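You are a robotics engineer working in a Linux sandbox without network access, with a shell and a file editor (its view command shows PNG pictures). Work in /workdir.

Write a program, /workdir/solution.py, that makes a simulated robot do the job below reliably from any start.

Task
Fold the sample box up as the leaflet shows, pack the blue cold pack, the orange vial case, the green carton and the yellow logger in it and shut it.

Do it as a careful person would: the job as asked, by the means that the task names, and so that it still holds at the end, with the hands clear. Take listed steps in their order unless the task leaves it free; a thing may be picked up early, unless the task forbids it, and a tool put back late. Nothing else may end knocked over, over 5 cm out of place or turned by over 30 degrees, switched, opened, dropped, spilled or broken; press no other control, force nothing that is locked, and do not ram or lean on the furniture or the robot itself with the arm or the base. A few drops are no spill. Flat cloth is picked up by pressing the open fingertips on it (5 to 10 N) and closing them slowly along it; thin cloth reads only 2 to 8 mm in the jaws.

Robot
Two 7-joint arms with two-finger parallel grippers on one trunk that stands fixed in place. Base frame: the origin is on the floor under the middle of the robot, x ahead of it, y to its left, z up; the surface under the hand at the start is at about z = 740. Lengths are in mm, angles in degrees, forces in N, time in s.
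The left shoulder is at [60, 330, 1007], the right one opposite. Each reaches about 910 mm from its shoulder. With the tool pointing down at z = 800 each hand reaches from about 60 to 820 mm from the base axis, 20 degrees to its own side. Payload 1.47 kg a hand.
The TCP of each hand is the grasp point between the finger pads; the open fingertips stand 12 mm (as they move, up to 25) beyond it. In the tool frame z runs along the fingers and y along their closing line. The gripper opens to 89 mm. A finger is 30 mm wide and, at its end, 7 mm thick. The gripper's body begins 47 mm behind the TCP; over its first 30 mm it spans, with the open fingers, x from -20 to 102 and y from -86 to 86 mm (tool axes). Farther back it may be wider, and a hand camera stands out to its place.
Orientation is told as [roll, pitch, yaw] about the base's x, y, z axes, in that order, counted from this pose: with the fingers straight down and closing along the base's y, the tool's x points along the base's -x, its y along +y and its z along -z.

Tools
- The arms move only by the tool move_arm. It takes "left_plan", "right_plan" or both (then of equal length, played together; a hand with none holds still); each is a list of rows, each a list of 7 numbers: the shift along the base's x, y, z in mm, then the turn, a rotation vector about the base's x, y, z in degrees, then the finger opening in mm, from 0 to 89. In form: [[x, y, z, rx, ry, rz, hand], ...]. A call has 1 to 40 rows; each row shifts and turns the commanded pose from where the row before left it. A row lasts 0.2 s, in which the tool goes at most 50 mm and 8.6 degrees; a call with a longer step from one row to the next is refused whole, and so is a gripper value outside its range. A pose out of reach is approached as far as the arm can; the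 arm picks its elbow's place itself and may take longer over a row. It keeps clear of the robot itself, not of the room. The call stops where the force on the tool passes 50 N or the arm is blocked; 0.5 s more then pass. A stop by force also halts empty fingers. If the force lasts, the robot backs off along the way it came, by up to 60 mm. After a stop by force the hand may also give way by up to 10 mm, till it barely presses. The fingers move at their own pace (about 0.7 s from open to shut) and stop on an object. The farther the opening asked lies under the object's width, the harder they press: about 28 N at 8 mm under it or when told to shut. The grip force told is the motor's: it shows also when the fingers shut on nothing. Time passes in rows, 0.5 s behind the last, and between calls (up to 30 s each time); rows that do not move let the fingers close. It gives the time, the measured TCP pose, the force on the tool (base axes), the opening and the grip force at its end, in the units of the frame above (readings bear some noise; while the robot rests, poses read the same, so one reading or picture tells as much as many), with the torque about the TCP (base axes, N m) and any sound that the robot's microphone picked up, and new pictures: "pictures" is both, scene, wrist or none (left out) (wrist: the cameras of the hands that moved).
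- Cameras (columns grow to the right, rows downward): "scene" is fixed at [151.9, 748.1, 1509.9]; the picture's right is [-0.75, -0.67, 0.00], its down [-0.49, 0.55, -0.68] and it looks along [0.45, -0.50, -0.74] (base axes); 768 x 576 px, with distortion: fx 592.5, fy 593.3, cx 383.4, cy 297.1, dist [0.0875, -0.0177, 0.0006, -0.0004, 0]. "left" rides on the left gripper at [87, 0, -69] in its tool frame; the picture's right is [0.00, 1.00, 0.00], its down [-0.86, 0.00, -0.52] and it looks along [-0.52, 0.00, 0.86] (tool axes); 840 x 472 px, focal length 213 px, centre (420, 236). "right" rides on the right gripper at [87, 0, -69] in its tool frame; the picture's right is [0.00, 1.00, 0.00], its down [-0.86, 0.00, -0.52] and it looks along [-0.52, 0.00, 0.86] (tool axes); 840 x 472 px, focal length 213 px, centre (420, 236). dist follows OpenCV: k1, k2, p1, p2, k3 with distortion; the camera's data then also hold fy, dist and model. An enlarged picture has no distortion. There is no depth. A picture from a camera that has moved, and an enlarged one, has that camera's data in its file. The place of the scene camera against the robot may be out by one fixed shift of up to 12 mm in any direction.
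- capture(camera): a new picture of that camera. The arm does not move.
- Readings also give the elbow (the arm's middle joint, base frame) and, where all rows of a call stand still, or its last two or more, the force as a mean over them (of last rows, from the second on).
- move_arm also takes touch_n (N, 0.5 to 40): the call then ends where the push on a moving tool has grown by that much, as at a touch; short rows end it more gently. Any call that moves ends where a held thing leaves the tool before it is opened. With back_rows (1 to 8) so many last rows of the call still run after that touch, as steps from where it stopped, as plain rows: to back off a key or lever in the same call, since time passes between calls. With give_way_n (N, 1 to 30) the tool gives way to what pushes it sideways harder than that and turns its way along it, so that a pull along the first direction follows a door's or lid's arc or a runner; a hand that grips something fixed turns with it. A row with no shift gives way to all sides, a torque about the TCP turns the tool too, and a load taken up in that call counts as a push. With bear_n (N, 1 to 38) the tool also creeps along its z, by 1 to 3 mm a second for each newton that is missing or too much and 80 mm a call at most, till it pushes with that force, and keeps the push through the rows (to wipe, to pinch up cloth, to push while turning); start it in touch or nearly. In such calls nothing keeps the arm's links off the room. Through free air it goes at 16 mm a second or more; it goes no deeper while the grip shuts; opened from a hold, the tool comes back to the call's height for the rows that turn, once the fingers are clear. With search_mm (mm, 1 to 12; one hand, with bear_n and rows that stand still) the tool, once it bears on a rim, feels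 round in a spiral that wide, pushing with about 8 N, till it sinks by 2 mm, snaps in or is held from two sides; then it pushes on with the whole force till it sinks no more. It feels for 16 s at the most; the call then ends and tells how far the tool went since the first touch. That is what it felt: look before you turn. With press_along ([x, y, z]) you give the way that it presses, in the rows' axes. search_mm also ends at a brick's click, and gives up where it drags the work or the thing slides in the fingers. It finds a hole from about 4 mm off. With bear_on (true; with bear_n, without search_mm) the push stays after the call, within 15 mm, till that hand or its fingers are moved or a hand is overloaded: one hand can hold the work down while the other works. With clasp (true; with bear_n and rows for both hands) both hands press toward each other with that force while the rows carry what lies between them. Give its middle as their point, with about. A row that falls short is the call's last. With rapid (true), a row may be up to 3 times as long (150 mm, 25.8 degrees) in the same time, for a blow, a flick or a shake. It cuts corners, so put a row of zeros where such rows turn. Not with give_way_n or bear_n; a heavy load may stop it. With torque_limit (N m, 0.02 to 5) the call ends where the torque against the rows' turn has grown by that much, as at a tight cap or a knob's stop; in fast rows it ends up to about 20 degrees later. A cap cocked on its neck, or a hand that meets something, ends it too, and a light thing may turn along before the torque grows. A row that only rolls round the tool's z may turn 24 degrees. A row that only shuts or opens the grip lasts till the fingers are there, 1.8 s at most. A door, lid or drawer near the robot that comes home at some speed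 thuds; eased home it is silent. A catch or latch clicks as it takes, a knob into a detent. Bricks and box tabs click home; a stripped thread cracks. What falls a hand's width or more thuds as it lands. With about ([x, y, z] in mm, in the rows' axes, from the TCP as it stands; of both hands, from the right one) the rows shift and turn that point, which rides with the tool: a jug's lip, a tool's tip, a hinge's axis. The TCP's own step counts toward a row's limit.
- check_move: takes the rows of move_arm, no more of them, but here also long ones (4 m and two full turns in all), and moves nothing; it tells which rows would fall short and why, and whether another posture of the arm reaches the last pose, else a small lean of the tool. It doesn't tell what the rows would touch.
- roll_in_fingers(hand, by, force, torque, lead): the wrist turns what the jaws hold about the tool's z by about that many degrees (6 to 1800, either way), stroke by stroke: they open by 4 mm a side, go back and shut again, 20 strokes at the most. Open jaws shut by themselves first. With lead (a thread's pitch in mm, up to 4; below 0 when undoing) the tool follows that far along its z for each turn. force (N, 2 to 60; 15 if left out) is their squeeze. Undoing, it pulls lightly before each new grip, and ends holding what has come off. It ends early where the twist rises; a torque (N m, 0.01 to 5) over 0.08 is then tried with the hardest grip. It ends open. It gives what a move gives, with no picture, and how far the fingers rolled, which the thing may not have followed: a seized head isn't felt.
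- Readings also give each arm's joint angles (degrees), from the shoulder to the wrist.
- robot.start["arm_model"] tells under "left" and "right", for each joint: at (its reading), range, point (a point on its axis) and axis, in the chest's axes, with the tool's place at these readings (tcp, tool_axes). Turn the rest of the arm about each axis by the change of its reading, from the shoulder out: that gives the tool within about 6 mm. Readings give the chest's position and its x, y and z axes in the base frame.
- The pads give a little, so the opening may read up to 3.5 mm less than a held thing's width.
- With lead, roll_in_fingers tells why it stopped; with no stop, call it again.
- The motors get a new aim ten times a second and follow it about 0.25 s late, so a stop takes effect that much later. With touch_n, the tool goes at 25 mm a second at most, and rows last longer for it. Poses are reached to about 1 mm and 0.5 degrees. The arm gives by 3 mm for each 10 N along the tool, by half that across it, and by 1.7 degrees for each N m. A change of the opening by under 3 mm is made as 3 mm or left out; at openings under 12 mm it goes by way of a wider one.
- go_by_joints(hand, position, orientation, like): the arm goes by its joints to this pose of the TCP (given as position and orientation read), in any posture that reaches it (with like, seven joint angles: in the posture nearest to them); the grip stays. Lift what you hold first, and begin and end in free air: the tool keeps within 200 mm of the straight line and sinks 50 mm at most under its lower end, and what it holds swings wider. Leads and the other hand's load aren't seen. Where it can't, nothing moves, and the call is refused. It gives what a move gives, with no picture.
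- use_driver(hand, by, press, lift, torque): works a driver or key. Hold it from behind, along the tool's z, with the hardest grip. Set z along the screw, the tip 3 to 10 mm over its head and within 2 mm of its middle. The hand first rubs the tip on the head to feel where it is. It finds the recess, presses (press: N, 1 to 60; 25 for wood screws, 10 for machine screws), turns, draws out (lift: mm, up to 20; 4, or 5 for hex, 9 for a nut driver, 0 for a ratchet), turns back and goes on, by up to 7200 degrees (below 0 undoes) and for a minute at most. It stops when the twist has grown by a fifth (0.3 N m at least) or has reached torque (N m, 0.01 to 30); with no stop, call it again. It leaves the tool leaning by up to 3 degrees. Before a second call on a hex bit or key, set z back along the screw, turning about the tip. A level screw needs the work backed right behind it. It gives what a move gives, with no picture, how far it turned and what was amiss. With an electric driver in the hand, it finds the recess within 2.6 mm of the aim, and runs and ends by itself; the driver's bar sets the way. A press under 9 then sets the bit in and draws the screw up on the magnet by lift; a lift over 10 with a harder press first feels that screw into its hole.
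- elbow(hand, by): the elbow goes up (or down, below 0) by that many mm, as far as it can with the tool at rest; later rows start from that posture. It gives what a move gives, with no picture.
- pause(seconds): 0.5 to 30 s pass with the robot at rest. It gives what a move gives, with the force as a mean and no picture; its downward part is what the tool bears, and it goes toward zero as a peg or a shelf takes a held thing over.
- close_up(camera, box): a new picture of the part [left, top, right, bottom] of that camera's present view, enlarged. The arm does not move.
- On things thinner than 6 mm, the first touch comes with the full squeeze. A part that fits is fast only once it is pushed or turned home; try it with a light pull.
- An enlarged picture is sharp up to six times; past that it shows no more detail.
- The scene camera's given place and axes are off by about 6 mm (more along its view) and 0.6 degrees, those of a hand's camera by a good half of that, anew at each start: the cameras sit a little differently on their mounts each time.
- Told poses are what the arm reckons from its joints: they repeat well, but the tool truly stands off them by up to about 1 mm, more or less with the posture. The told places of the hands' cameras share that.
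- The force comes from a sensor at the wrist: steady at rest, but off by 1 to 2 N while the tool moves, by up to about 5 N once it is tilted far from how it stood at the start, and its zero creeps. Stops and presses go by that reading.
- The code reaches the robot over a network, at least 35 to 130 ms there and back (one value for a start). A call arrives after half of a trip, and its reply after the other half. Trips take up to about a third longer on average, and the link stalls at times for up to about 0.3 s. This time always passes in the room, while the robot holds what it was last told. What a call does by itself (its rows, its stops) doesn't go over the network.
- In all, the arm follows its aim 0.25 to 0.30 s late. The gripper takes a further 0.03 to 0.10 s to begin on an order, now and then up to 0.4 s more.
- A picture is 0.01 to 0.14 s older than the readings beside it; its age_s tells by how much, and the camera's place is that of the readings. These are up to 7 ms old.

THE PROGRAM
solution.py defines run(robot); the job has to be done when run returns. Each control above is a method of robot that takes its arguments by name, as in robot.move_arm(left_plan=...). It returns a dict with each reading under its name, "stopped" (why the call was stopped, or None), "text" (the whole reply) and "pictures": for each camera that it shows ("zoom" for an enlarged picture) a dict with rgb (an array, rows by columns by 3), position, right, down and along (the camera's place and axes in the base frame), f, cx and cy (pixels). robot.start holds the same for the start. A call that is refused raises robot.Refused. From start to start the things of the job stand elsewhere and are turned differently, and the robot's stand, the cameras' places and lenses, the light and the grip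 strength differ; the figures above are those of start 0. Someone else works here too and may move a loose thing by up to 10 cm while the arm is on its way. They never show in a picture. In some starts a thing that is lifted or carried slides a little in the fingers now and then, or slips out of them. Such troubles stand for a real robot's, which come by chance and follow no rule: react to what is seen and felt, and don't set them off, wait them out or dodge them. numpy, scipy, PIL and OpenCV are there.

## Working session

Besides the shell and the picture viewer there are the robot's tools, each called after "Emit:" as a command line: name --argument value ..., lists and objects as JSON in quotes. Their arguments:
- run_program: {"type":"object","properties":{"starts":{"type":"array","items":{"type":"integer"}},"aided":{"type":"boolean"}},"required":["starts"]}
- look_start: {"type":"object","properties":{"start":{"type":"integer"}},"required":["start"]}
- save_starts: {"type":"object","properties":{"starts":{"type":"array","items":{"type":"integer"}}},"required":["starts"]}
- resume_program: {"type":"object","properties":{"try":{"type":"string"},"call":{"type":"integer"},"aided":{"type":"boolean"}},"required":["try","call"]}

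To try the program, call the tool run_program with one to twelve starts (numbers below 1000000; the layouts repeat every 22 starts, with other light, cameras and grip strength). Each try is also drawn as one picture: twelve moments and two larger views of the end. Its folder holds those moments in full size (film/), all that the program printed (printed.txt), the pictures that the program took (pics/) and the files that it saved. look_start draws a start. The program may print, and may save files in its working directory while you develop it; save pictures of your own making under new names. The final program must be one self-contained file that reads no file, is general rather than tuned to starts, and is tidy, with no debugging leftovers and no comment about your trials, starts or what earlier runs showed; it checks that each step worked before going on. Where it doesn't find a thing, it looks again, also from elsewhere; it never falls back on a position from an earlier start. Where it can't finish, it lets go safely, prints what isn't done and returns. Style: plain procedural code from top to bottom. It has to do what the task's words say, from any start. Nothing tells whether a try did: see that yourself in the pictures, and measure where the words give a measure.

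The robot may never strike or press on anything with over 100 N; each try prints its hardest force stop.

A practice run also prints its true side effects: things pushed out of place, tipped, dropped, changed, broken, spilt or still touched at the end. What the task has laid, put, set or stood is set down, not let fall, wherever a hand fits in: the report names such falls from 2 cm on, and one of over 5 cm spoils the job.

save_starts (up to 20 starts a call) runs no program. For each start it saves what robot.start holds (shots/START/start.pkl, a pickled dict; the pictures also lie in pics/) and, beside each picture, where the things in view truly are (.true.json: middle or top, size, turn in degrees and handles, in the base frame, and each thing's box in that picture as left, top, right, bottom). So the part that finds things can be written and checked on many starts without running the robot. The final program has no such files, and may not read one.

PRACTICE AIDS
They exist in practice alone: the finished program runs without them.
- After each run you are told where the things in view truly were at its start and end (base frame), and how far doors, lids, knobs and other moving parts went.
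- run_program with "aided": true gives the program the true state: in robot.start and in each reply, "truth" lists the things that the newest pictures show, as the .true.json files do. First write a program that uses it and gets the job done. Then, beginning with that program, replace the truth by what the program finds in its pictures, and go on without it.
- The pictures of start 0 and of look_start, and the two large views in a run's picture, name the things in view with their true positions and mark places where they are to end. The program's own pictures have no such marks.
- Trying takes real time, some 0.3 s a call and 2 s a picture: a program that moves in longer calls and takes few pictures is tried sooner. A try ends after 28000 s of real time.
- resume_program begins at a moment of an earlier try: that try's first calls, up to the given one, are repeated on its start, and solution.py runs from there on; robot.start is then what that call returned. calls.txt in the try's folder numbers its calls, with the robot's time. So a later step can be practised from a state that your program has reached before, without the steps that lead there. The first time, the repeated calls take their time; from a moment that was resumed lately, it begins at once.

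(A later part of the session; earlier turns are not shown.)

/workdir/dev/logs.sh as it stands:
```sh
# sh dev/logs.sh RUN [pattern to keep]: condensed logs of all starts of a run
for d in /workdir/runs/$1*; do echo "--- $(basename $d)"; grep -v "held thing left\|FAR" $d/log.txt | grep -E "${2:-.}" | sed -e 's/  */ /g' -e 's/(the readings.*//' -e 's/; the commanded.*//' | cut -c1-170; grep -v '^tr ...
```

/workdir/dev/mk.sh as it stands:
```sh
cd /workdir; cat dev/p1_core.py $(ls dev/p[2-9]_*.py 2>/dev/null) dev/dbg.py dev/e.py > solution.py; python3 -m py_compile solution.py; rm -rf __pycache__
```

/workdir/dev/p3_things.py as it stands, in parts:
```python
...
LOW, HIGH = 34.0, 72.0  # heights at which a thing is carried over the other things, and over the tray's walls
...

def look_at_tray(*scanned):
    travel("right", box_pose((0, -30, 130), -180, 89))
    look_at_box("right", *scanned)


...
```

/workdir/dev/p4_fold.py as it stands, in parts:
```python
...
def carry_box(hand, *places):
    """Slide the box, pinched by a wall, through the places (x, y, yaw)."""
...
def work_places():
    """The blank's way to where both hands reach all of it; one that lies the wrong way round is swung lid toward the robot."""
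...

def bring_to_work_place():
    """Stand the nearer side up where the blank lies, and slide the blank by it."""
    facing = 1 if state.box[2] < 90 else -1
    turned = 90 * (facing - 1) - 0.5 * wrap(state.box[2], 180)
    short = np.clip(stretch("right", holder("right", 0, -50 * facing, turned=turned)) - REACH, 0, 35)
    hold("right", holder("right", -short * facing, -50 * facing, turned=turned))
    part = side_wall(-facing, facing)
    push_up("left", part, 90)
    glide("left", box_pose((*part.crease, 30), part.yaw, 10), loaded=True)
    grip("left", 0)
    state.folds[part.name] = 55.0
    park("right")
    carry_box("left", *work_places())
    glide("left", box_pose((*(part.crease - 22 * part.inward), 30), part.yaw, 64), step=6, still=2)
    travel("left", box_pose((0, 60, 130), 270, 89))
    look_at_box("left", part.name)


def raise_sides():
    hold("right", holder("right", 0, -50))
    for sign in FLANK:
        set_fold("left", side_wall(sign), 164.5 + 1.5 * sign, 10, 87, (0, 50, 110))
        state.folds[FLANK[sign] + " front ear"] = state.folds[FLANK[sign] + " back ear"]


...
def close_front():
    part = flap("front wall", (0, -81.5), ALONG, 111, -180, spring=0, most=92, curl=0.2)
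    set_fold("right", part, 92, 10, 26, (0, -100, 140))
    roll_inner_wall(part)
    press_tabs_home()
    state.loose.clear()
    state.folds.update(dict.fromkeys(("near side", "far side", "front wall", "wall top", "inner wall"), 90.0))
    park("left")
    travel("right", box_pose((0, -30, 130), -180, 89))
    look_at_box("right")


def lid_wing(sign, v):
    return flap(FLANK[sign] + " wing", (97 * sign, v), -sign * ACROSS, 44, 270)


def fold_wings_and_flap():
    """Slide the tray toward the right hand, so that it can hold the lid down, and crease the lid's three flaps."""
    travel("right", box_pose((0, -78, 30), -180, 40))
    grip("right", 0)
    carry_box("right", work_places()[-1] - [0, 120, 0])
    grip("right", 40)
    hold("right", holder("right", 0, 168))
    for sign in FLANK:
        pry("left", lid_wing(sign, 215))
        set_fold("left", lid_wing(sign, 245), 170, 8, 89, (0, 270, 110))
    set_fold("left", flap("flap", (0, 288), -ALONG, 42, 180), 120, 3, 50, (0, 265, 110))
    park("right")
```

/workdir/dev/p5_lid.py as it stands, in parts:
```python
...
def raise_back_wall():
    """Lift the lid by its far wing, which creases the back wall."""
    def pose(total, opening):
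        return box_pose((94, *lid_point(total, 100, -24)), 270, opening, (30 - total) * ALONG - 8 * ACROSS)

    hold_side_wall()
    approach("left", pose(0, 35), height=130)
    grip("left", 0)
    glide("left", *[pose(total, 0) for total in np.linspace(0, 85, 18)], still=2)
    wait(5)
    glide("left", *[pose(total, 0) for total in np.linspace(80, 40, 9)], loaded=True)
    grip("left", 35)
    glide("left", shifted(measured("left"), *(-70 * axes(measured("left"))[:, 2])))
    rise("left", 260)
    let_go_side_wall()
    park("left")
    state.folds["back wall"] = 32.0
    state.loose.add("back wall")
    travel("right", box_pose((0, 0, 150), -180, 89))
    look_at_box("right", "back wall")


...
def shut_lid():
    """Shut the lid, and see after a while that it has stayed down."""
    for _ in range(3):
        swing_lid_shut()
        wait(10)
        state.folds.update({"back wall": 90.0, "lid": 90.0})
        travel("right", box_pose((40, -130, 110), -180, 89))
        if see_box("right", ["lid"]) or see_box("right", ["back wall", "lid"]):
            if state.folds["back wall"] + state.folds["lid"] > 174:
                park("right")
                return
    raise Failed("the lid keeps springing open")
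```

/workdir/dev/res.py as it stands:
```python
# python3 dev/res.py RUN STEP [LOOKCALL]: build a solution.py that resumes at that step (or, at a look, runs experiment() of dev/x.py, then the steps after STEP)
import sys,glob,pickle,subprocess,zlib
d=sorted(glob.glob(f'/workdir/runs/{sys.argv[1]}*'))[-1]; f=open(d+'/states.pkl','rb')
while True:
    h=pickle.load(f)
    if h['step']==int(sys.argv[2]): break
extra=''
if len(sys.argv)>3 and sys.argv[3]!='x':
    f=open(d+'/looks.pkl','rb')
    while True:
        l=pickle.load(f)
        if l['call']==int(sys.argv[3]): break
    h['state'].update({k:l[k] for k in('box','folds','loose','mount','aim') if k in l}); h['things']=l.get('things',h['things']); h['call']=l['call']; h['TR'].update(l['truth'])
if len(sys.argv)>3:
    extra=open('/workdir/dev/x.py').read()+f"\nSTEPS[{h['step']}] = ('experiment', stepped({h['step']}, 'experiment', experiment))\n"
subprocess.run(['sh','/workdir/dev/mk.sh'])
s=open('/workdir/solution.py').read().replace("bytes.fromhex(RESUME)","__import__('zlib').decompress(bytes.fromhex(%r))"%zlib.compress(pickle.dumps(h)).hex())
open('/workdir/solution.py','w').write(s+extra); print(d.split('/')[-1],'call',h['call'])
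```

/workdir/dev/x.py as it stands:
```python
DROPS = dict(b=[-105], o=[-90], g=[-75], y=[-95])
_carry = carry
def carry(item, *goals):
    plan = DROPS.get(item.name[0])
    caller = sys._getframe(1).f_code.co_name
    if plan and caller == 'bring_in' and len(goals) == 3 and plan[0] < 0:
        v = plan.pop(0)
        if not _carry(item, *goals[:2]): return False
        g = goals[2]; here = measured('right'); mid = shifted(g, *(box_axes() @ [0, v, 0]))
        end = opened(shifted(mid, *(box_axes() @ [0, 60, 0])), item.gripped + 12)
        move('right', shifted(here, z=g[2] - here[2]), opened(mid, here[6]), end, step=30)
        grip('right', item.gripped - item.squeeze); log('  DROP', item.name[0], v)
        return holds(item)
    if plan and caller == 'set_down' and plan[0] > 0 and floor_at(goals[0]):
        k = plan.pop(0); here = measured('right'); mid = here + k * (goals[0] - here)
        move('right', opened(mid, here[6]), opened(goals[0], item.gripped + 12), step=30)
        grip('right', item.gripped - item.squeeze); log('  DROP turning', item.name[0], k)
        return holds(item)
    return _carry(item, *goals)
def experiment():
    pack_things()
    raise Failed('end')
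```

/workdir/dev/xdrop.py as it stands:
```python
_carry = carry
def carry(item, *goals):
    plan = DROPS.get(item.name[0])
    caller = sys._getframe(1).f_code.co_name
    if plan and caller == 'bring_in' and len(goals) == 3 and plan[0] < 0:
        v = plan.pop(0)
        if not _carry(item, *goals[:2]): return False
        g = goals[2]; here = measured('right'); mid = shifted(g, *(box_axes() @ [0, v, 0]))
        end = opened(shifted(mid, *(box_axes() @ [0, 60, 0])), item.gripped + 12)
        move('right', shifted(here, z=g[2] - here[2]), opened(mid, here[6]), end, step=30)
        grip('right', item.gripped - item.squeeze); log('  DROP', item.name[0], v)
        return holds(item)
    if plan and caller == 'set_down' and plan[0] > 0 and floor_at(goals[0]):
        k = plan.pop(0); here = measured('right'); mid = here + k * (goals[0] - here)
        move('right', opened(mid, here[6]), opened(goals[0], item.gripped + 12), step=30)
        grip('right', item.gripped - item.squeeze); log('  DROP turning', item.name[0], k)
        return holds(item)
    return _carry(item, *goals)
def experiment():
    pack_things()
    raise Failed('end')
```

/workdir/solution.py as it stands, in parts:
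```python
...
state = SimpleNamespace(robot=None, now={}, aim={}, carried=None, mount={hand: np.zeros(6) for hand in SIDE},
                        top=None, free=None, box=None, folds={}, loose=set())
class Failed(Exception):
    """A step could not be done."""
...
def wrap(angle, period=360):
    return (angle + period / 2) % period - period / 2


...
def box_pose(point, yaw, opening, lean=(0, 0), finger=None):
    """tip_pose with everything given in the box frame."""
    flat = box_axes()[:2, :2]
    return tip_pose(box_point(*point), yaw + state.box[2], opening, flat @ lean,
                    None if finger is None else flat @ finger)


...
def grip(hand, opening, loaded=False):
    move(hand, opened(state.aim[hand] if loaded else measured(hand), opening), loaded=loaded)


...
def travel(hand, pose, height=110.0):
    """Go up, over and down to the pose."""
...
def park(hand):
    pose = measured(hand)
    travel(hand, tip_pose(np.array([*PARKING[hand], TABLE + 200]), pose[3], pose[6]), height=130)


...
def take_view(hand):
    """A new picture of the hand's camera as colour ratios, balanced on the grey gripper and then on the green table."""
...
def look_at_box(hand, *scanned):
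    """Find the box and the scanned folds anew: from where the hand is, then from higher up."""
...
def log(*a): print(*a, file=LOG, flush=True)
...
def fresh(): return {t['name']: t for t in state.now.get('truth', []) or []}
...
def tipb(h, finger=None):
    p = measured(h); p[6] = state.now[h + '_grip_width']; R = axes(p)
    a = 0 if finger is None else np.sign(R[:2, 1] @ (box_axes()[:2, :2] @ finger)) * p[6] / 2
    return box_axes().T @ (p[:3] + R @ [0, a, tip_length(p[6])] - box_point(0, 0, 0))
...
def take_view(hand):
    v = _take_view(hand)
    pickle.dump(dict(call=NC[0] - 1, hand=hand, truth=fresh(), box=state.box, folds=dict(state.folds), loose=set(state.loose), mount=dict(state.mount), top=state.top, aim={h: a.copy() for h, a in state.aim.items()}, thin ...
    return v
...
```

```bash
cd /workdir && python3 - <<'E'
p='/workdir/dev/p4_fold.py'; s=open(p).read()
s=s.replace('''def bring_to_work_place():
    """Stand the nearer side up''','''def stands_at(place):
    return np.linalg.norm(state.box[:2] - place[:2]) < 35 and abs(wrap(state.box[2] - place[2])) < 10


def slide_blank():
    """Stand the nearer side up''')
s=s.replace('''def raise_sides():''','''def bring_to_work_place():
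    for _ in range(3):
        slide_blank()
        if stands_at(work_places()[-1]):
            return
    raise Failed("the blank could not be slid to its place")


def raise_sides():''')
s=s.replace('''    park("left")
    travel("right", box_pose((0, -30, 130), -180, 89))
    look_at_box("right")
''','''    park("left")
    look_at_tray()


def slide_tray():
    """Slide the tray by its front wall to where the right hand reaches the lid, unless it stands there."""
    place = work_places()[-1] - [0, 120, 0]
    for _ in range(4):
        if stands_at(place):
            return
        travel("right", box_pose((0, -78, 30), -180, 40))
        grip("right", 0)
        carry_box("right", place)
        grip("right", 40)
        look_at_tray()
    raise Failed("the tray could not be slid to its place")
''')
s=s.replace('''    """Slide the tray toward the right hand, so that it can hold the lid down, and crease the lid's three flaps."""
    travel("right", box_pose((0, -78, 30), -180, 40))
    grip("right", 0)
    carry_box("right", work_places()[-1] - [0, 120, 0])
    grip("right", 40)
''','''    """The right hand holds the lid down while the left one creases its three flaps."""
    slide_tray()
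''')
open(p,'w').write(s)
p='/workdir/dev/p3_things.py'; s=open(p).read()
s=s.replace('''def look_at_tray(*scanned):
    travel("right", box_pose((0, -30, 130), -180, 89))
    look_at_box("right", *scanned)
''','''def look_at_tray():
    travel("right", box_pose((0, -30, 130), -180, 89))
    look_at_box("right", *state.loose & {"back wall"})
''')
open(p,'w').write(s)
p='/workdir/dev/p5_lid.py'; s=open(p).read()
s=s.replace('''    state.loose.add("back wall")
    travel("right", box_pose((0, 0, 150), -180, 89))
    look_at_box("right", "back wall")
''','''    state.loose.add("back wall")
    look_at_tray()
''')
s=s.replace('''    """Shut the lid, and see after a while that it has stayed down."""
''','''    """Shut the lid, and see after a while that it has stayed down."""
    slide_tray()
''')
open(p,'w').write(s)
E
cat >> dev/xdrop.py <<'E'
_sd = set_down
def set_down(item, pose, above=LOW):
    if above > LOW:
        take_view('right'); t = fresh().get(item.name)
        log('  HANG', item.name[0], 'tipz%.0f' % tipb('right')[2], t and (np.array(t['foot_top_z']) - 740, t['tilt']))
    return _sd(item, pose, above)
E
(echo 'DROPS = dict(b=[], o=[-70], g=[-75], y=[-80, 0.5])'; cat dev/xdrop.py) > dev/x.py; python3 dev/res.py 053_start26 8 x; python3 dev/res.py 053_start26 7; grep -c . solution.py; ls runs | grep 053
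```

```text
053_start26 call 272
053_start26 call 253
1165
053_start25
053_start26
053_start28
053_start30
053_start32
053_start34
```

```bash
cd /workdir && sed -i 's/box_pose((0, -30, 130), -180, 89)/box_pose((0, -15, 140), -180, 89)/' dev/p3_things.py && python3 dev/res.py 053_start26 8 x
```

```text
053_start26 call 272
```

Emit:
resume_program --try "053_start26" --call 272 --aided true

```text
start 26: the program ran to its end; ended at 918 s after 232 calls; force stops 0; side effects: none; picture: runs/062_start26/film.png
truly, at the start (base frame, mm): sample box middle [542.0, 142.0, 741.0], turned -6.0 degrees; blue cold pack middle [798.0, -49.0, 750.0], turned 144.0 degrees; sample box inside top [542.0, 144.0, 743.0], turned -6.0 degrees; orange vial case middle [607.0, -125.0, 751.0], turned -82.0 degrees; green carton middle [440.0, -171.0, 751.0], turned 140.0 degrees; yellow logger middle [495.0, -304.0, 749.0], turned -1.0 degrees; sample box back wall middle [552.0, 250.0, 741.0], turned to -0.0 degrees (shut 90.0, open 0.0); sample box left back ear middle [425.0, 261.0, 741.0], turned to 0.0 degrees (shut 90.0, open 0.0); sample box left side middle [414.0, 154.0, 741.0], turned to 0.0 degrees (shut 90.0, open 0.0); sample box lid middle [562.0, 352.0, 741.0], turned to 0.0 degrees (shut 90.0, open 0.0); sample box left lid wing middle [445.0, 367.0, 741.0], turned to 0.0 degrees (shut 90.0, open 0.0); sample box front wall middle [531.0, 34.0, 741.0], turned to -0.0 degrees (shut 90.0, open 0.0); sample box left front ear middle [404.0, 47.0, 741.0], turned to -0.0 degrees (shut 90.0, open 0.0); sample box right back ear middle [679.0, 237.0, 741.0], turned to 0.0 degrees (shut 90.0, open 0.0); sample box right side middle [669.0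, 130.0, 741.0], turned to 0.0 degrees (shut 90.0, open 0.0); sample box inner wall middle [525.0, -25.0, 741.0], turned to -0.0 degrees (shut 90.0, open 0.0)
truly, at the end (base frame, mm): sample box middle [522.0, 107.0, 741.0], turned 1.0 degrees; blue cold pack middle [482.0, 137.0, 753.0], turned -179.0 degrees; sample box inside top [522.0, 109.0, 743.0], turned 1.0 degrees; orange vial case middle [564.0, 79.0, 754.0], turned -179.0 degrees; green carton middle [481.0, 75.0, 754.0], turned -179.0 degrees; yellow logger middle [566.0, 144.0, 752.0], turned -89.0 degrees; sample box wall top middle [523.0, 29.0, 795.0], turned to 88.8 degrees (shut 90.0, open 0.0); sample box lid flap middle [519.0, 361.0, 875.0], turned to 59.2 degrees (shut 90.0, open 0.0); sample box inner wall middle [523.0, 32.0, 769.0], turned to 90.4 degrees (shut 90.0, open 0.0); sample box left side middle [421.0, 106.0, 768.0], turned to 90.6 degrees (shut 90.0, open 0.0); sample box front wall middle [523.0, 25.0, 768.0], turned to 89.5 degrees (shut 90.0, open 0.0); sample box left back ear middle [450.0, 183.0, 768.0], turned to 91.7 degrees (shut 90.0, open 0.0); sample box right side middle [624.0, 108.0, 768.0], turned to 89.2 degrees (shut 90.0, open 0.0); sample box back wall middle [521.0, 211.0, 755.0], turned to 31.1 degrees (shut 90.0, open 0.0); sample box right back ear middle [594.0, 186.0, 768.0], turned to 90.8 degrees (shut 90.0, open 0.0); sample box left lid wing middle [426.0, 289.0, 830.0], turned to 99.0 degrees (shut 90.0, open 0.0)
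truly, parts that move: sample box back wall turns from 90 (shut) to 0 (open) degrees: -0 at the start, -0 to 31.2 on the way, 31.1 at the end; sample box left back ear turns from 90 (shut) to 0 (open) degrees: 0 at the start, 0 to 91.7 on the way, 91.7 at the end; sample box left side turns from 90 (shut) to 0 (open) degrees: 0 at the start, 0 to 90.6 on the way, 90.6 at the end; sample box lid turns from 90 (shut) to 0 (open) degrees: 0 at the start, 0 to 2.2 on the way, 2.2 at the end; sample box left lid wing turns from 90 (shut) to 0 (open) degrees: 0 at the start, 0 to 99 on the way, 99 at the end; sample box front wall turns from 90 (shut) to 0 (open) degrees: -0 at the start, -0 to 89.5 on the way, 89.5 at the end; sample box left front ear turns from 90 (shut) to 0 (open) degrees: -0 at the start, -0 to 89.6 on the way, 89.6 at the end; sample box right back ear turns from 90 (shut) to 0 (open) degrees: 0 at the start, 0 to 90.8 on the way, 90.8 at the end
Stopped: end. Not done: experiment; shut the lid.
```

```bash
cd /workdir && sh dev/logs.sh 062
```

```text
--- 062_start26
 sight#274 b [696. -91.7 -21.9] err[0. 0.3 0.1 0. ] true uv[ 171. -202.] z0..20 tilt0
 look#282 r ok n148/215 a[0 0] err[-0.1 1.3 0. ] b29/31 FW99 flap57/59 NW100/99
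 slid b -1.1 true-0.7 z71 tilt1
 sight#290 b [481. 138.7 0.6] err[-1. 0.7 -0.4 0. ] true uv[-40. 29.] z3..23 tilt0
 well b off[ 0.5 -0.1] yaw-0.1
 sight#292 o [ 605.9 -124.8 97.4] err[-1.1 0.2 -0.6 0. ] true uv[ 82. -235.] z0..22 tilt0
 DROP o -70
 LOST o #302 in carry w33.2 f0.0 tip[25. -9.2 75.4]
 look#304 r ok n223/284 a[0 0] err[ 1.1 -0.3 -0. ] b33/31 FW181 flap63/59 NW102
 study#312 o [ 24. -51. 91. 40. 54. 1.] [7.7 1.6] err[-0.6 -0.6 0.3 -1.9] true uv[ 24. -50.] z3..80 tilt53
 take#312 o w40 g53 uv[ 23.7 -50.6] tipz33 yaw-89 lean[0. 0.] clear6.3
 HANG o tipz120 (array([ 88., 166.]), 53)
 look#324 r ok n253/311 a[0 0] err[ 0.6 -0. -0. ] b33/31 FW181 flap61/59 NW102
 study#332 o [ -1. -215. 26. 11. 0. 0.] [0.8] err[-0.6 0.1 0.5 0. ] true uv[ -0. -215.] z0..22 tilt0
 LOST o #338 in take w32.3 f0.1 tip[ -1. -214.8 3.2]
 look#340 r ok n263/308 a[0 0] err[ 0.8 -0.1 -0. ] b33/31 FW180 flap63/59 NW102
 study#348 o [ -13. -153. 27. 11. 0. 0.] [0.9] err[-0.5 0.8 0. 0. ] true uv[ -13. -154.] z0..22 tilt0
 look#356 r ok n111/142 a[0 0] err[-0.6 -0.3 -0.1] b29/31 FW99 flap57/59 NW100
 slid o 1.9 true-0.3 z71 tilt0
 sight#364 o [563.7 80.6 180. ] err[-0.3 0.6 0. 0. ] true uv[ 42. -28.] z3..25 tilt0
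 well o off[-1. 0.5] yaw-0.6
 sight#366 g [ 439.9 -170.9 140.3] err[-0.1 0.1 0.3 0. ] true uv[ -84. -278.] z0..22 tilt0
 DROP g -75
 LOST g #376 in carry w30.8 f0.1 tip[-25. -15.3 75.3]
 look#378 r ok n246/298 a[0 0] err[ 0.4 0.1 -0.1] b33/31 FW180 flap64/59 NW102
 study#386 g [ -38. -159. 77. 11. 0. 0.] [1. 1.3] err[-0.6 0.3 0.3 0. ] true uv[ -37. -160.] z0..22 tilt180
 look#394 r ok n102/153 a[0 0] err[-0.2 -0.8 -0.1] b29/31 FW99 flap57/59 NW100
 slid g 1.0 true0.2 z71 tilt180
 sight#402 g [478.5 74.8 0.8] err[-2.5 -0.2 -0.2 0. ] true uv[-41. -32.] z3..25 tilt180
 well g off[-1.7 -0.8] yaw0.2
 sight#404 y [ 495.1 -303.3 89.1] err[0.1 0.7 0.1 0. ] true uv[ -31. -411.] z0..18 tilt0
 LOST y #412 in carry w26.4 f0.1 tip[ -8.3 -303.2 37.7]
 look#414 r ok n256/299 a[0 0] err[0.9 0.1 0.1] b33/31 FW180 flap61/59 NW102
 study#422 y [ -12. -344. 92. 9. 0. 0.] [0.5] err[-1. 0.7 -0.1 0. ] true uv[ -11. -345.] z0..18 tilt0
 LOST y #430 in carry w27.3 f0.0 tip[ 26.9 -143.8 37.7]
 look#432 r ok n252/308 a[0 0] err[0.1 0.2 0.1] b33/31 FW179 flap63/59 NW102
 study#440 y [ 22. -172. 92. 9. 0. 0.] [0.5 1. ] err[-1. 0.1 0.1 0. ] true uv[ 23. -173.] z0..18 tilt0
 look#448 r ok n142/171 a[0 0] err[-0.5 0.6 0.1] b30/31 FW99 flap57/59 NW100
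 slid y 0.8 true-0.1 z72 tilt0
 DROP turning y 0.5
 LOST y #454 in carry w27.3 f0.1 tip[44.4 34.9 40.4]
 look#456 r ok n253/303 a[0 0] err[ 0.4 -0.4 -0. ] b33/31 FW175 flap64/59 NW102
 study#464 y [ 34. 26. 35. 23. 12. -28.] [2.4 1.3] err[-0.7 0.9 0.4 1.2] true uv[35. 25.] z3..42 tilt20
 take#464 y w62 g80 uv[39.8 19.5] tipz27 yaw-55 lean[0. 0.] clear6.9
 LOST y #470 in take w54.3 f0.1 tip[39.7 19.3 26. ]
 look#472 r ok n252/308 a[0 0] err[ 0.5 -0. 0.1] b33/31 FW181 flap61/59 NW102
 study#480 y [40. 28. 37. 12. 0. 0.] [1. 1.2] err[-1.7 0.5 0.1 0. ] true uv[42. 27.] z3..21 tilt0
 take#480 y w34 g40 uv[40.2 28. ] tipz7 yaw-143 lean[0. 0.] clear-1.2
 look#486 r ok n144/173 a[0 0] err[0.4 0.9 0.2] b30/31 FW99 flap57/59 NW100
 slid y 0.9 true-0.0 z71 tilt0
 sight#494 y [564.2 144.9 182.4] err[-1.8 0.9 1.4 0. ] true uv[44. 35.] z3..21 tilt0
 well y off[-2.6 1.4] yaw1.5
 sight#496 b [480.5 137.7 0.9] err[-1.5 0.7 -0.1 0. ] true uv[-40. 30.] z3..23 tilt0
 well b off[-0.4 0.5] yaw-0.0
 sight#498 o [562.6 79.5 180.4] err[-1.4 0.5 -0.6 0. ] true uv[ 41. -30.] z3..25 tilt0
 well o off[-3.3 -1. ] yaw-0.5
 sight#500 g [478.7 75.1 180.6] err[-2.3 0.1 -0.4 0. ] true uv[-42. -32.] z3..25 tilt180
 well g off[-2.1 -1.1] yaw-0.3
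FAILED experiment:1483 end
Stopped: end. Not done: experiment; shut the lid.
```

```bash
cd /workdir && sh dev/mk.sh && mkdir -p dev/bak8 && cp dev/p*.py dev/bak8/
```

```text
(no output)
```

Emit:
run_program --starts '[46,55,58,59,60,62]' --aided true

```text
start 46: the program ran to its end; ended at 720 s after 359 calls; force stops 0; side effects: none; picture: runs/063_start46/film.png
truly, at the start (base frame, mm): sample box middle [575.0, 99.0, 741.0], turned 14.0 degrees; blue cold pack middle [610.0, -240.0, 750.0], turned -127.0 degrees; sample box inside top [575.0, 101.0, 743.0], turned 14.0 degrees; orange vial case middle [466.0, -117.0, 751.0], turned 153.0 degrees; green carton middle [722.0, -162.0, 751.0], turned -172.0 degrees; yellow logger middle [777.0, -251.0, 749.0], turned -8.0 degrees; sample box left back ear middle [425.0, 173.0, 741.0], turned to 0.0 degrees (shut 90.0, open 0.0); sample box left side middle [451.0, 69.0, 741.0], turned to 0.0 degrees (shut 90.0, open 0.0); sample box back wall middle [550.0, 204.0, 741.0], turned to -0.0 degrees (shut 90.0, open 0.0); sample box left lid wing middle [410.0, 280.0, 741.0], turned to 0.0 degrees (shut 90.0, open 0.0); sample box lid middle [525.0, 304.0, 741.0], turned to -0.0 degrees (shut 90.0, open 0.0); sample box left front ear middle [477.0, -36.0, 741.0], turned to -0.0 degrees (shut 90.0, open 0.0); sample box front wall middle [601.0, -6.0, 741.0], turned to -0.0 degrees (shut 90.0, open 0.0); sample box right back ear middle [674.0, 234.0, 741.0], turned to 0.0 degrees (shut 90.0, open 0.0); sample box lid flap middle [501.0, 400.0, 741.0], turned to 0.0 degrees (shut 90.0, open 0.0); sample box wall top middle [609.0, -35.0, 741.0], turned to -0.0 degrees (shut 90.0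, open 0.0)
truly, at the end (base frame, mm): sample box middle [560.0, 104.0, 741.0], turned 16.0 degrees; blue cold pack middle [509.0, 123.0, 753.0], turned -167.0 degrees; green carton middle [524.0, 63.0, 754.0], turned -166.0 degrees; yellow logger middle [591.0, 148.0, 752.0], turned -75.0 degrees; sample box wall top middle [581.0, 29.0, 794.0], turned to 90.6 degrees (shut 90.0, open 0.0); sample box front wall middle [582.0, 26.0, 768.0], turned to 89.5 degrees (shut 90.0, open 0.0); sample box lid flap middle [579.0, 37.0, 776.0], turned to 88.6 degrees (shut 90.0, open 0.0); sample box inner wall middle [580.0, 33.0, 768.0], turned to 88.6 degrees (shut 90.0, open 0.0); sample box left lid wing middle [468.0, 82.0, 776.0], turned to 97.1 degrees (shut 90.0, open 0.0); sample box left side middle [463.0, 77.0, 768.0], turned to 90.5 degrees (shut 90.0, open 0.0); sample box lid middle [558.0, 111.0, 797.0], turned to 90.9 degrees (shut 90.0, open 0.0); sample box right front ear middle [651.0, 48.0, 768.0], turned to 89.6 degrees (shut 90.0, open 0.0); sample box left back ear middle [470.0, 161.0, 768.0], turned to 89.5 degrees (shut 90.0, open 0.0); sample box right lid wing middle [651.0, 133.0, 776.0], turned to 95.7 degrees (shut 90.0, open 0.0); sample box back wall middle [538.0, 184.0, 768.0], turned to 87.5 degrees (shut 90.0, open 0.0); sample box right side middle [658.0, 132.0, 768.0], turned to 89.9 degrees (shut 90.0, open 0.0)
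truly, parts that move: sample box left back ear turns from 90 (shut) to 0 (open) degrees: 0 at the start, -62 to 158.7 on the way, 89.5 at the end; sample box left side turns from 90 (shut) to 0 (open) degrees: 0 at the start, 0 to 155.8 on the way, 90.5 at the end; sample box back wall turns from 90 (shut) to 0 (open) degrees: -0 at the start, -0.3 to 90.5 on the way, 87.5 at the end; sample box left lid wing turns from 90 (shut) to 0 (open) degrees: 0 at the start, -0.2 to 168.4 on the way, 97.1 at the end; sample box lid turns from 90 (shut) to 0 (open) degrees: -0 at the start, -0 to 90.9 on the way, 90.9 at the end; sample box left front ear turns from 90 (shut) to 0 (open) degrees: -0 at the start, -62 to 160.8 on the way, 89.6 at the end; sample box front wall turns from 90 (shut) to 0 (open) degrees: -0 at the start, -0 to 90.5 on the way, 89.5 at the end; sample box right back ear turns from 90 (shut) to 0 (open) degrees: 0 at the start, -27.9 to 159.4 on the way, 89.5 at the end
The box is folded, packed and shut.

start 55: the program ran to its end; ended at 854 s after 439 calls; force stops 0; side effects: none; picture: runs/063_start55/film.png
truly, at the start (base frame, mm): sample box middle [650.0, 103.0, 741.0], turned 34.0 degrees; blue cold pack middle [496.0, -368.0, 750.0], turned -47.0 degrees; sample box inside top [649.0, 104.0, 743.0], turned 34.0 degrees; orange vial case middle [490.0, -168.0, 751.0], turned -170.0 degrees; green carton middle [783.0, -329.0, 751.0], turned -160.0 degrees; yellow logger middle [721.0, -183.0, 749.0], turned -2.0 degrees; sample box left back ear middle [484.0, 121.0, 741.0], turned to 0.0 degrees (shut 90.0, open 0.0); sample box left lid wing middle [433.0, 215.0, 741.0], turned to 0.0 degrees (shut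 90.0, open 0.0); sample box left front ear middle [604.0, -58.0, 741.0], turned to -0.0 degrees (shut 90.0, open 0.0); sample box left side middle [544.0, 31.0, 741.0], turned to 0.0 degrees (shut 90.0, open 0.0); sample box back wall middle [590.0, 193.0, 741.0], turned to -0.0 degrees (shut 90.0, open 0.0); sample box lid middle [532.0, 278.0, 741.0], turned to -0.0 degrees (shut 90.0, open 0.0); sample box inner wall middle [743.0, -36.0, 741.0], turned to -0.0 degrees (shut 90.0, open 0.0); sample box wall top middle [727.0, -12.0, 741.0], turned to -0.0 degrees (shut 90.0, open 0.0); sample box lid flap middle [477.0, 360.0, 741.0], turned to 0.0 degrees (shut 90.0, open 0.0)
truly, at the end (base frame, mm): sample box middle [562.0, 86.0, 741.0], turned 11.0 degrees; blue cold pack middle [517.0, 110.0, 753.0], turned 9.0 degrees; sample box inside top [562.0, 88.0, 743.0], turned 11.0 degrees; orange vial case middle [611.0, 57.0, 754.0], turned -167.0 degrees; green carton middle [526.0, 48.0, 754.0], turned -170.0 degrees; yellow logger middle [598.0, 130.0, 752.0], turned -79.0 degrees; sample box lid flap middle [544.0, 174.0, 941.0], turned to 69.3 degrees (shut 90.0, open 0.0); sample box left lid wing middle [451.0, 159.0, 861.0], turned to 97.1 degrees (shut 90.0, open 0.0); sample box lid middle [540.0, 197.0, 858.0], turned to 43.3 degrees (shut 90.0, open 0.0); sample box left side middle [463.0, 67.0, 768.0], turned to 90.2 degrees (shut 90.0, open 0.0); sample box left back ear middle [476.0, 149.0, 768.0], turned to 89.5 degrees (shut 90.0, open 0.0); sample box wall top middle [577.0, 9.0, 795.0], turned to 90.1 degrees (shut 90.0, open 0.0); sample box inner wall middle [577.0, 13.0, 768.0], turned to 89.1 degrees (shut 90.0, open 0.0); sample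 box front wall middle [578.0, 6.0, 768.0], turned to 89.5 degrees (shut 90.0, open 0.0); sample box right lid wing middle [637.0, 196.0, 861.0], turned to 96.6 degrees (shut 90.0, open 0.0); sample box back wall middle [543.0, 184.0, 762.0], turned to 49.1 degrees (shut 90.0, open 0.0)
truly, parts that move: sample box left back ear turns from 90 (shut) to 0 (open) degrees: 0 at the start, -63.8 to 157.1 on the way, 89.5 at the end; sample box left lid wing turns from 90 (shut) to 0 (open) degrees: 0 at the start, -0.3 to 167.4 on the way, 97.1 at the end; sample box left front ear turns from 90 (shut) to 0 (open) degrees: -0 at the start, -63.8 to 158.7 on the way, 89.6 at the end; sample box left side turns from 90 (shut) to 0 (open) degrees: 0 at the start, 0 to 156.3 on the way, 90.2 at the end; sample box back wall turns from 90 (shut) to 0 (open) degrees: -0 at the start, -0 to 90.5 on the way, 49.1 at the end; sample box lid turns from 90 (shut) to 0 (open) degrees: -0 at the start, -0.4 to 74.1 on the way, 43.3 at the end; sample box inner wall turns from 90 (shut) to 0 (open) degrees: -0 at the start, -0 to 108.9 on the way, 89.1 at the end; sample box wall top turns from 90 (shut) to 0 (open) degrees: -0 at the start, -0 to 98.2 on the way, 90.1 at the end
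Stopped: the box does not look as it should by now. Not done: shut the lid.

start 58: the program ran to its end; ended at 813 s after 394 calls; force stops 0; side effects: none; picture: runs/063_start58/film.png
truly, at the start (base frame, mm): sample box middle [596.0, 205.0, 741.0], turned 24.0 degrees; blue cold pack middle [560.0, -101.0, 750.0], turned -107.0 degrees; sample box inside top [595.0, 206.0, 743.0], turned 24.0 degrees; orange vial case middle [777.0, -74.0, 751.0], turned -134.0 degrees; green carton middle [457.0, -140.0, 751.0], turned -46.0 degrees; yellow logger middle [673.0, -67.0, 749.0], turned 120.0 degrees; sample box left back ear middle [435.0, 249.0, 741.0], turned to 0.0 degrees (shut 90.0, open 0.0); sample box left side middle [479.0, 152.0, 741.0], turned to 0.0 degrees (shut 90.0, open 0.0); sample box left lid wing middle [400.0, 351.0, 741.0], turned to 0.0 degrees (shut 90.0, open 0.0); sample box left front ear middle [524.0, 54.0, 741.0], turned to -0.0 degrees (shut 90.0, open 0.0); sample box back wall middle [551.0, 303.0, 741.0], turned to -0.0 degrees (shut 90.0, open 0.0); sample box lid middle [509.0, 397.0, 741.0], turned to 0.0 degrees (shut 90.0, open 0.0); sample box front wall middle [641.0, 106.0, 741.0], turned to -0.0 degrees (shut 90.0, open 0.0); sample box wall top middle [653.0, 79.0, 741.0], turned to -0.0 degrees (shut 90.0, open 0.0); sample box inner wall middle [666.0, 52.0, 741.0], turned to -0.0 degrees (shut 90.0, open 0.0); sample box right back ear middle [668.0, 356.0, 741.0], turned to 0.0 degrees (shut 90.0, open 0.0)
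truly, at the end (base frame, mm): sample box middle [523.0, 102.0, 741.0], turned -1.0 degrees; sample box inside top [523.0, 104.0, 743.0], turned -1.0 degrees; orange vial case middle [563.0, 76.0, 754.0], turned 180.0 degrees; yellow logger middle [567.0, 137.0, 752.0], turned 90.0 degrees; sample box wall top middle [522.0, 24.0, 795.0], turned to 89.4 degrees (shut 90.0, open 0.0); sample box front wall middle [522.0, 20.0, 768.0], turned to 89.5 degrees (shut 90.0, open 0.0); sample box inner wall middle [522.0, 27.0, 769.0], turned to 89.8 degrees (shut 90.0, open 0.0); sample box lid flap middle [522.0, 31.0, 771.0], turned to 88.7 degrees (shut 90.0, open 0.0); sample box right front ear middle [595.0, 23.0, 768.0], turned to 89.6 degrees (shut 90.0, open 0.0); sample box lid middle [523.0, 108.0, 794.0], turned to 91.3 degrees (shut 90.0, open 0.0); sample box left lid wing middle [430.0, 106.0, 774.0], turned to 99.4 degrees (shut 90.0, open 0.0); sample box left side middle [422.0, 104.0, 768.0], turned to 90.1 degrees (shut 90.0, open 0.0); sample box right lid wing middle [619.0, 103.0, 773.0], turned to 94.8 degrees (shut 90.0, open 0.0); sample box right side middle [625.0, 101.0, 768.0], turned to 89.3 degrees (shut 90.0, open 0.0); sample box left back ear middle [452.0, 181.0, 768.0], turned to 90.0 degrees (shut 90.0, open 0.0); sample box back wall middle [524.0, 184.0, 768.0], turned to 89.3 degrees (shut 90.0, open 0.0)
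truly, parts that move: sample box left back ear turns from 90 (shut) to 0 (open) degrees: 0 at the start, -67.2 to 158.3 on the way, 90 at the end; sample box left side turns from 90 (shut) to 0 (open) degrees: 0 at the start, 0 to 157.4 on the way, 90.1 at the end; sample box left lid wing turns from 90 (shut) to 0 (open) degrees: 0 at the start, 0 to 166.8 on the way, 99.4 at the end; sample box left front ear turns from 90 (shut) to 0 (open) degrees: -0 at the start, -67.3 to 158.9 on the way, 89.6 at the end; sample box back wall turns from 90 (shut) to 0 (open) degrees: -0 at the start, -0.2 to 90.5 on the way, 89.3 at the end; sample box lid turns from 90 (shut) to 0 (open) degrees: 0 at the start, -0.1 to 91.3 on the way, 91.3 at the end; sample box front wall turns from 90 (shut) to 0 (open) degrees: -0 at the start, -0 to 90.6 on the way, 89.5 at the end; sample box wall top turns from 90 (shut) to 0 (open) degrees: -0 at the start, -0 to 98.2 on the way, 89.4 at the end
The box is folded, packed and shut.

start 59: the program ran to its end; ended at 735 s after 356 calls; force stops 0; side effects: none; picture: runs/063_start59/film.png
truly, at the start (base frame, mm): sample box middle [618.0, 61.0, 741.0], turned 14.0 degrees; blue cold pack middle [573.0, -275.0, 750.0], turned -154.0 degrees; sample box inside top [618.0, 62.0, 743.0], turned 14.0 degrees; orange vial case middle [832.0, -109.0, 751.0], turned 53.0 degrees; green carton middle [712.0, -212.0, 751.0], turned -51.0 degrees; yellow logger middle [678.0, -340.0, 749.0], turned -115.0 degrees; sample box left back ear middle [468.0, 134.0, 741.0], turned to 0.0 degrees (shut 90.0, open 0.0); sample box left side middle [494.0, 30.0, 741.0], turned to 0.0 degrees (shut 90.0, open 0.0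); sample box back wall middle [592.0, 166.0, 741.0], turned to -0.0 degrees (shut 90.0, open 0.0); sample box left lid wing middle [453.0, 241.0, 741.0], turned to 0.0 degrees (shut 90.0, open 0.0); sample box left front ear middle [520.0, -74.0, 741.0], turned to -0.0 degrees (shut 90.0, open 0.0); sample box lid middle [568.0, 266.0, 741.0], turned to 0.0 degrees (shut 90.0, open 0.0); sample box front wall middle [644.0, -44.0, 741.0], turned to -0.0 degrees (shut 90.0, open 0.0); sample box wall top middle [652.0, -73.0, 741.0], turned to -0.0 degrees (shut 90.0, open 0.0); sample box inner wall middle [659.0, -102.0, 741.0], turned to -0.0 degrees (shut 90.0, open 0.0); sample box right back ear middle [717.0, 196.0, 741.0], turned to 0.0 degrees (shut 90.0, open 0.0)
truly, at the end (base frame, mm): sample box middle [563.0, 107.0, 741.0], turned 18.0 degrees; blue cold pack middle [515.0, 125.0, 753.0], turned -164.0 degrees; sample box inside top [563.0, 109.0, 743.0], turned 18.0 degrees; orange vial case middle [613.0, 90.0, 754.0], turned 17.0 degrees; green carton middle [531.0, 61.0, 754.0], turned 16.0 degrees; yellow logger middle [597.0, 153.0, 752.0], turned -73.0 degrees; sample box lid flap middle [545.0, 165.0, 940.0], turned to 55.0 degrees (shut 90.0, open 0.0); sample box left lid wing middle [449.0, 152.0, 856.0], turned to 95.6 degrees (shut 90.0, open 0.0); sample box lid middle [533.0, 201.0, 857.0], turned to 51.7 degrees (shut 90.0, open 0.0); sample box left side middle [467.0, 76.0, 768.0], turned to 90.0 degrees (shut 90.0, open 0.0); sample box left back ear middle [470.0, 160.0, 768.0], turned to 89.5 degrees (shut 90.0, open 0.0); sample box wall top middle [587.0, 32.0, 794.0], turned to 91.6 degrees (shut 90.0, open 0.0); sample box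 inner wall middle [586.0, 36.0, 768.0], turned to 87.7 degrees (shut 90.0, open 0.0); sample box right lid wing middle [630.0, 210.0, 856.0], turned to 95.9 degrees (shut 90.0, open 0.0); sample box front wall middle [588.0, 29.0, 768.0], turned to 89.5 degrees (shut 90.0, open 0.0); sample box back wall middle [533.0, 201.0, 762.0], turned to 51.0 degrees (shut 90.0, open 0.0)
truly, parts that move: sample box left back ear turns from 90 (shut) to 0 (open) degrees: 0 at the start, -67.3 to 158.1 on the way, 89.5 at the end; sample box left side turns from 90 (shut) to 0 (open) degrees: 0 at the start, 0 to 157.5 on the way, 90 at the end; sample box back wall turns from 90 (shut) to 0 (open) degrees: -0 at the start, -0.3 to 90.5 on the way, 51 at the end; sample box left lid wing turns from 90 (shut) to 0 (open) degrees: 0 at the start, -0.2 to 167.3 on the way, 95.6 at the end; sample box left front ear turns from 90 (shut) to 0 (open) degrees: -0 at the start, -67.3 to 159.5 on the way, 89.6 at the end; sample box lid turns from 90 (shut) to 0 (open) degrees: 0 at the start, -0.4 to 85.6 on the way, 51.7 at the end; sample box front wall turns from 90 (shut) to 0 (open) degrees: -0 at the start, -0 to 90.5 on the way, 89.5 at the end; sample box wall top turns from 90 (shut) to 0 (open) degrees: -0 at the start, -0 to 98.2 on the way, 91.6 at the end
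Stopped: the box does not look as it should by now. Not done: shut the lid.

start 60: the program ran to its end; ended at 68 s after 34 calls; force stops 0; side effects: none; picture: runs/063_start60/film.png
truly, at the start (base frame, mm): sample box middle [579.0, 56.0, 741.0], turned -31.0 degrees; blue cold pack middle [673.0, -195.0, 750.0], turned -113.0 degrees; sample box inside top [579.0, 57.0, 743.0], turned -31.0 degrees; orange vial case middle [776.0, -221.0, 751.0], turned -175.0 degrees; green carton middle [776.0, -100.0, 751.0], turned -72.0 degrees; yellow logger middle [524.0, -207.0, 749.0], turned -61.0 degrees; sample box left side middle [468.0, 121.0, 741.0], turned to 0.0 degrees (shut 90.0, open 0.0); sample box left front ear middle [414.0, 29.0, 741.0], turned to -0.0 degrees (shut 90.0, open 0.0); sample box left back ear middle [524.0, 214.0, 741.0], turned to 0.0 degrees (shut 90.0, open 0.0); sample box inner wall middle [493.0, -88.0, 741.0], turned to -0.0 degrees (shut 90.0, open 0.0); sample box front wall middle [523.0, -37.0, 741.0], turned to -0.0 degrees (shut 90.0, open 0.0); sample box wall top middle [508.0, -63.0, 741.0], turned to -0.0 degrees (shut 90.0, open 0.0); sample box back wall middle [634.0, 149.0, 741.0], turned to -0.0 degrees (shut 90.0, open 0.0); sample box right front ear middle [634.0, -102.0, 741.0], turned to -0.0 degrees (shut 90.0, open 0.0); sample box left lid wing middle [587.0, 300.0, 741.0], turned to 0.0 degrees (shut 90.0, open 0.0); sample box right side middle [689.0, -10.0, 741.0], turned to 0.0 degrees (shut 90.0, open 0.0)
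truly, at the end (base frame, mm): sample box middle [579.0, 56.0, 741.0], turned -31.0 degrees; blue cold pack middle [673.0, -195.0, 750.0], turned -113.0 degrees; sample box inside top [579.0, 57.0, 743.0], turned -31.0 degrees; orange vial case middle [776.0, -221.0, 751.0], turned -175.0 degrees; green carton middle [776.0, -100.0, 751.0], turned -72.0 degrees; yellow logger middle [524.0, -207.0, 749.0], turned -61.0 degrees; sample box wall top middle [508.0, -63.0, 741.0], turned to -0.0 degrees (shut 90.0, open 0.0); sample box inner wall middle [493.0, -88.0, 741.0], turned to -0.0 degrees (shut 90.0, open 0.0); sample box front wall middle [523.0, -37.0, 741.0], turned to -0.0 degrees (shut 90.0, open 0.0); sample box right front ear middle [634.0, -102.0, 741.0], turned to -0.0 degrees (shut 90.0, open 0.0); sample box left front ear middle [414.0, 29.0, 741.0], turned to -0.0 degrees (shut 90.0, open 0.0); sample box left lid wing middle [587.0, 300.0, 741.0], turned to 0.0 degrees (shut 90.0, open 0.0); sample box right side middle [689.0, -10.0, 741.0], turned to 0.0 degrees (shut 90.0, open 0.0); sample box left side middle [468.0, 121.0, 741.0], turned to 0.0 degrees (shut 90.0, open 0.0); sample box left back ear middle [524.0, 214.0, 741.0], turned to 0.0 degrees (shut 90.0, open 0.0); sample box back wall middle [634.0, 149.0, 741.0], turned to -0.0 degrees (shut 90.0, open 0.0)
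truly, parts that move: sample box left side turns from 90 (shut) to 0 (open) degrees: 0 at the start, 0 to 0 on the way, 0 at the end; sample box left front ear turns from 90 (shut) to 0 (open) degrees: -0 at the start, -0 to -0 on the way, -0 at the end; sample box left back ear turns from 90 (shut) to 0 (open) degrees: 0 at the start, 0 to 0 on the way, 0 at the end; sample box inner wall turns from 90 (shut) to 0 (open) degrees: -0 at the start, -0 to -0 on the way, -0 at the end; sample box front wall turns from 90 (shut) to 0 (open) degrees: -0 at the start, -0 to -0 on the way, -0 at the end; sample box wall top turns from 90 (shut) to 0 (open) degrees: -0 at the start, -0 to -0 on the way, -0 at the end; sample box back wall turns from 90 (shut) to 0 (open) degrees: -0 at the start, -0 to -0 on the way, -0 at the end; sample box right front ear turns from 90 (shut) to 0 (open) degrees: -0 at the start, -0 to -0 on the way, -0 at the end
Stopped: the blue cold pack was not found. Not done: find the box and the things; make room; bring the box within reach; raise the sides; fold the ears in; fold the front wall over; fold the lid's wings and flap; raise the back wall; pack the things; shut the lid.

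start 62: the program ran to its end; ended at 537 s after 270 calls; force stops 0; side effects: none; picture: runs/063_start62/film.png
truly, at the start (base frame, mm): sample box middle [639.0, 51.0, 741.0], turned 29.0 degrees; blue cold pack middle [565.0, -183.0, 750.0], turned -19.0 degrees; sample box inside top [638.0, 53.0, 743.0], turned 29.0 degrees; orange vial case middle [515.0, -317.0, 751.0], turned -120.0 degrees; green carton middle [734.0, -221.0, 751.0], turned 93.0 degrees; yellow logger middle [616.0, -257.0, 749.0], turned 88.0 degrees; sample box left back ear middle [475.0, 83.0, 741.0], turned to 0.0 degrees (shut 90.0, open 0.0); sample box left lid wing middle [432.0, 182.0, 741.0], turned to 0.0 degrees (shut 90.0, open 0.0); sample box left side middle [527.0, -11.0, 741.0], turned to 0.0 degrees (shut 90.0, open 0.0); sample box back wall middle [586.0, 146.0, 741.0], turned to -0.0 degrees (shut 90.0, open 0.0); sample box lid middle [536.0, 236.0, 741.0], turned to 0.0 degrees (shut 90.0, open 0.0); sample box left front ear middle [579.0, -105.0, 741.0], turned to -0.0 degrees (shut 90.0, open 0.0); sample box lid flap middle [489.0, 322.0, 741.0], turned to 0.0 degrees (shut 90.0, open 0.0); sample box right back ear middle [699.0, 208.0, 741.0], turned to 0.0 degrees (shut 90.0, open 0.0); sample box front wall middle [691.0, -43.0, 741.0], turned to -0.0 degrees (shut 90.0, open 0.0); sample box right lid wing middle [637.0, 296.0, 741.0], turned to 0.0 degrees (shut 90.0, open 0.0)
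truly, at the end (base frame, mm): sample box middle [521.0, 104.0, 741.0], turned 1.0 degrees; blue cold pack middle [565.0, -183.0, 750.0], turned -19.0 degrees; sample box inside top [521.0, 106.0, 743.0], turned 1.0 degrees; orange vial case middle [515.0, -317.0, 751.0], turned -120.0 degrees; green carton middle [734.0, -221.0, 751.0], turned 93.0 degrees; yellow logger middle [616.0, -257.0, 749.0], turned 88.0 degrees; sample box lid flap middle [516.0, 357.0, 876.0], turned to 60.9 degrees (shut 90.0, open 0.0); sample box left lid wing middle [423.0, 285.0, 830.0], turned to 98.4 degrees (shut 90.0, open 0.0); sample box inner wall middle [523.0, 12.0, 794.0], turned to 63.1 degrees (shut 90.0, open 0.0); sample box lid middle [517.0, 295.0, 812.0], turned to 1.8 degrees (shut 90.0, open 0.0); sample box wall top middle [523.0, -13.0, 783.0], turned to 53.1 degrees (shut 90.0, open 0.0); sample box left front ear middle [450.0, 25.0, 768.0], turned to 89.5 degrees (shut 90.0, open 0.0); sample box right front ear middle [596.0, 26.0, 769.0], turned to 86.4 degrees (shut 90.0, open 0.0); sample box left side middle [419.0, 102.0, 768.0], turned to 89.9 degrees (shut 90.0, open 0.0); sample box right side middle [624.0, 107.0, 768.0], turned to 87.8 degrees (shut 90.0, open 0.0); sample box front wall middle [523.0, 4.0, 761.0], turned to 46.3 degrees (shut 90.0, open 0.0)
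truly, parts that move: sample box left back ear turns from 90 (shut) to 0 (open) degrees: 0 at the start, -66.8 to 157.9 on the way, 90.4 at the end; sample box left lid wing turns from 90 (shut) to 0 (open) degrees: 0 at the start, 0 to 165.2 on the way, 98.4 at the end; sample box left side turns from 90 (shut) to 0 (open) degrees: 0 at the start, 0 to 157.3 on the way, 89.9 at the end; sample box back wall turns from 90 (shut) to 0 (open) degrees: -0 at the start, -0.4 to 38.9 on the way, 31.8 at the end; sample box lid turns from 90 (shut) to 0 (open) degrees: 0 at the start, 0 to 10.5 on the way, 1.8 at the end; sample box left front ear turns from 90 (shut) to 0 (open) degrees: -0 at the start, -66.9 to 157.8 on the way, 89.5 at the end; sample box lid flap turns from 90 (shut) to 0 (open) degrees: 0 at the start, 0 to 108.7 on the way, 60.9 at the end; sample box right back ear turns from 90 (shut) to 0 (open) degrees: 0 at the start, -27.9 to 158.2 on the way, 90.4 at the end
Stopped: the box does not look as it should by now. Not done: raise the back wall; pack the things; shut the lid.
```

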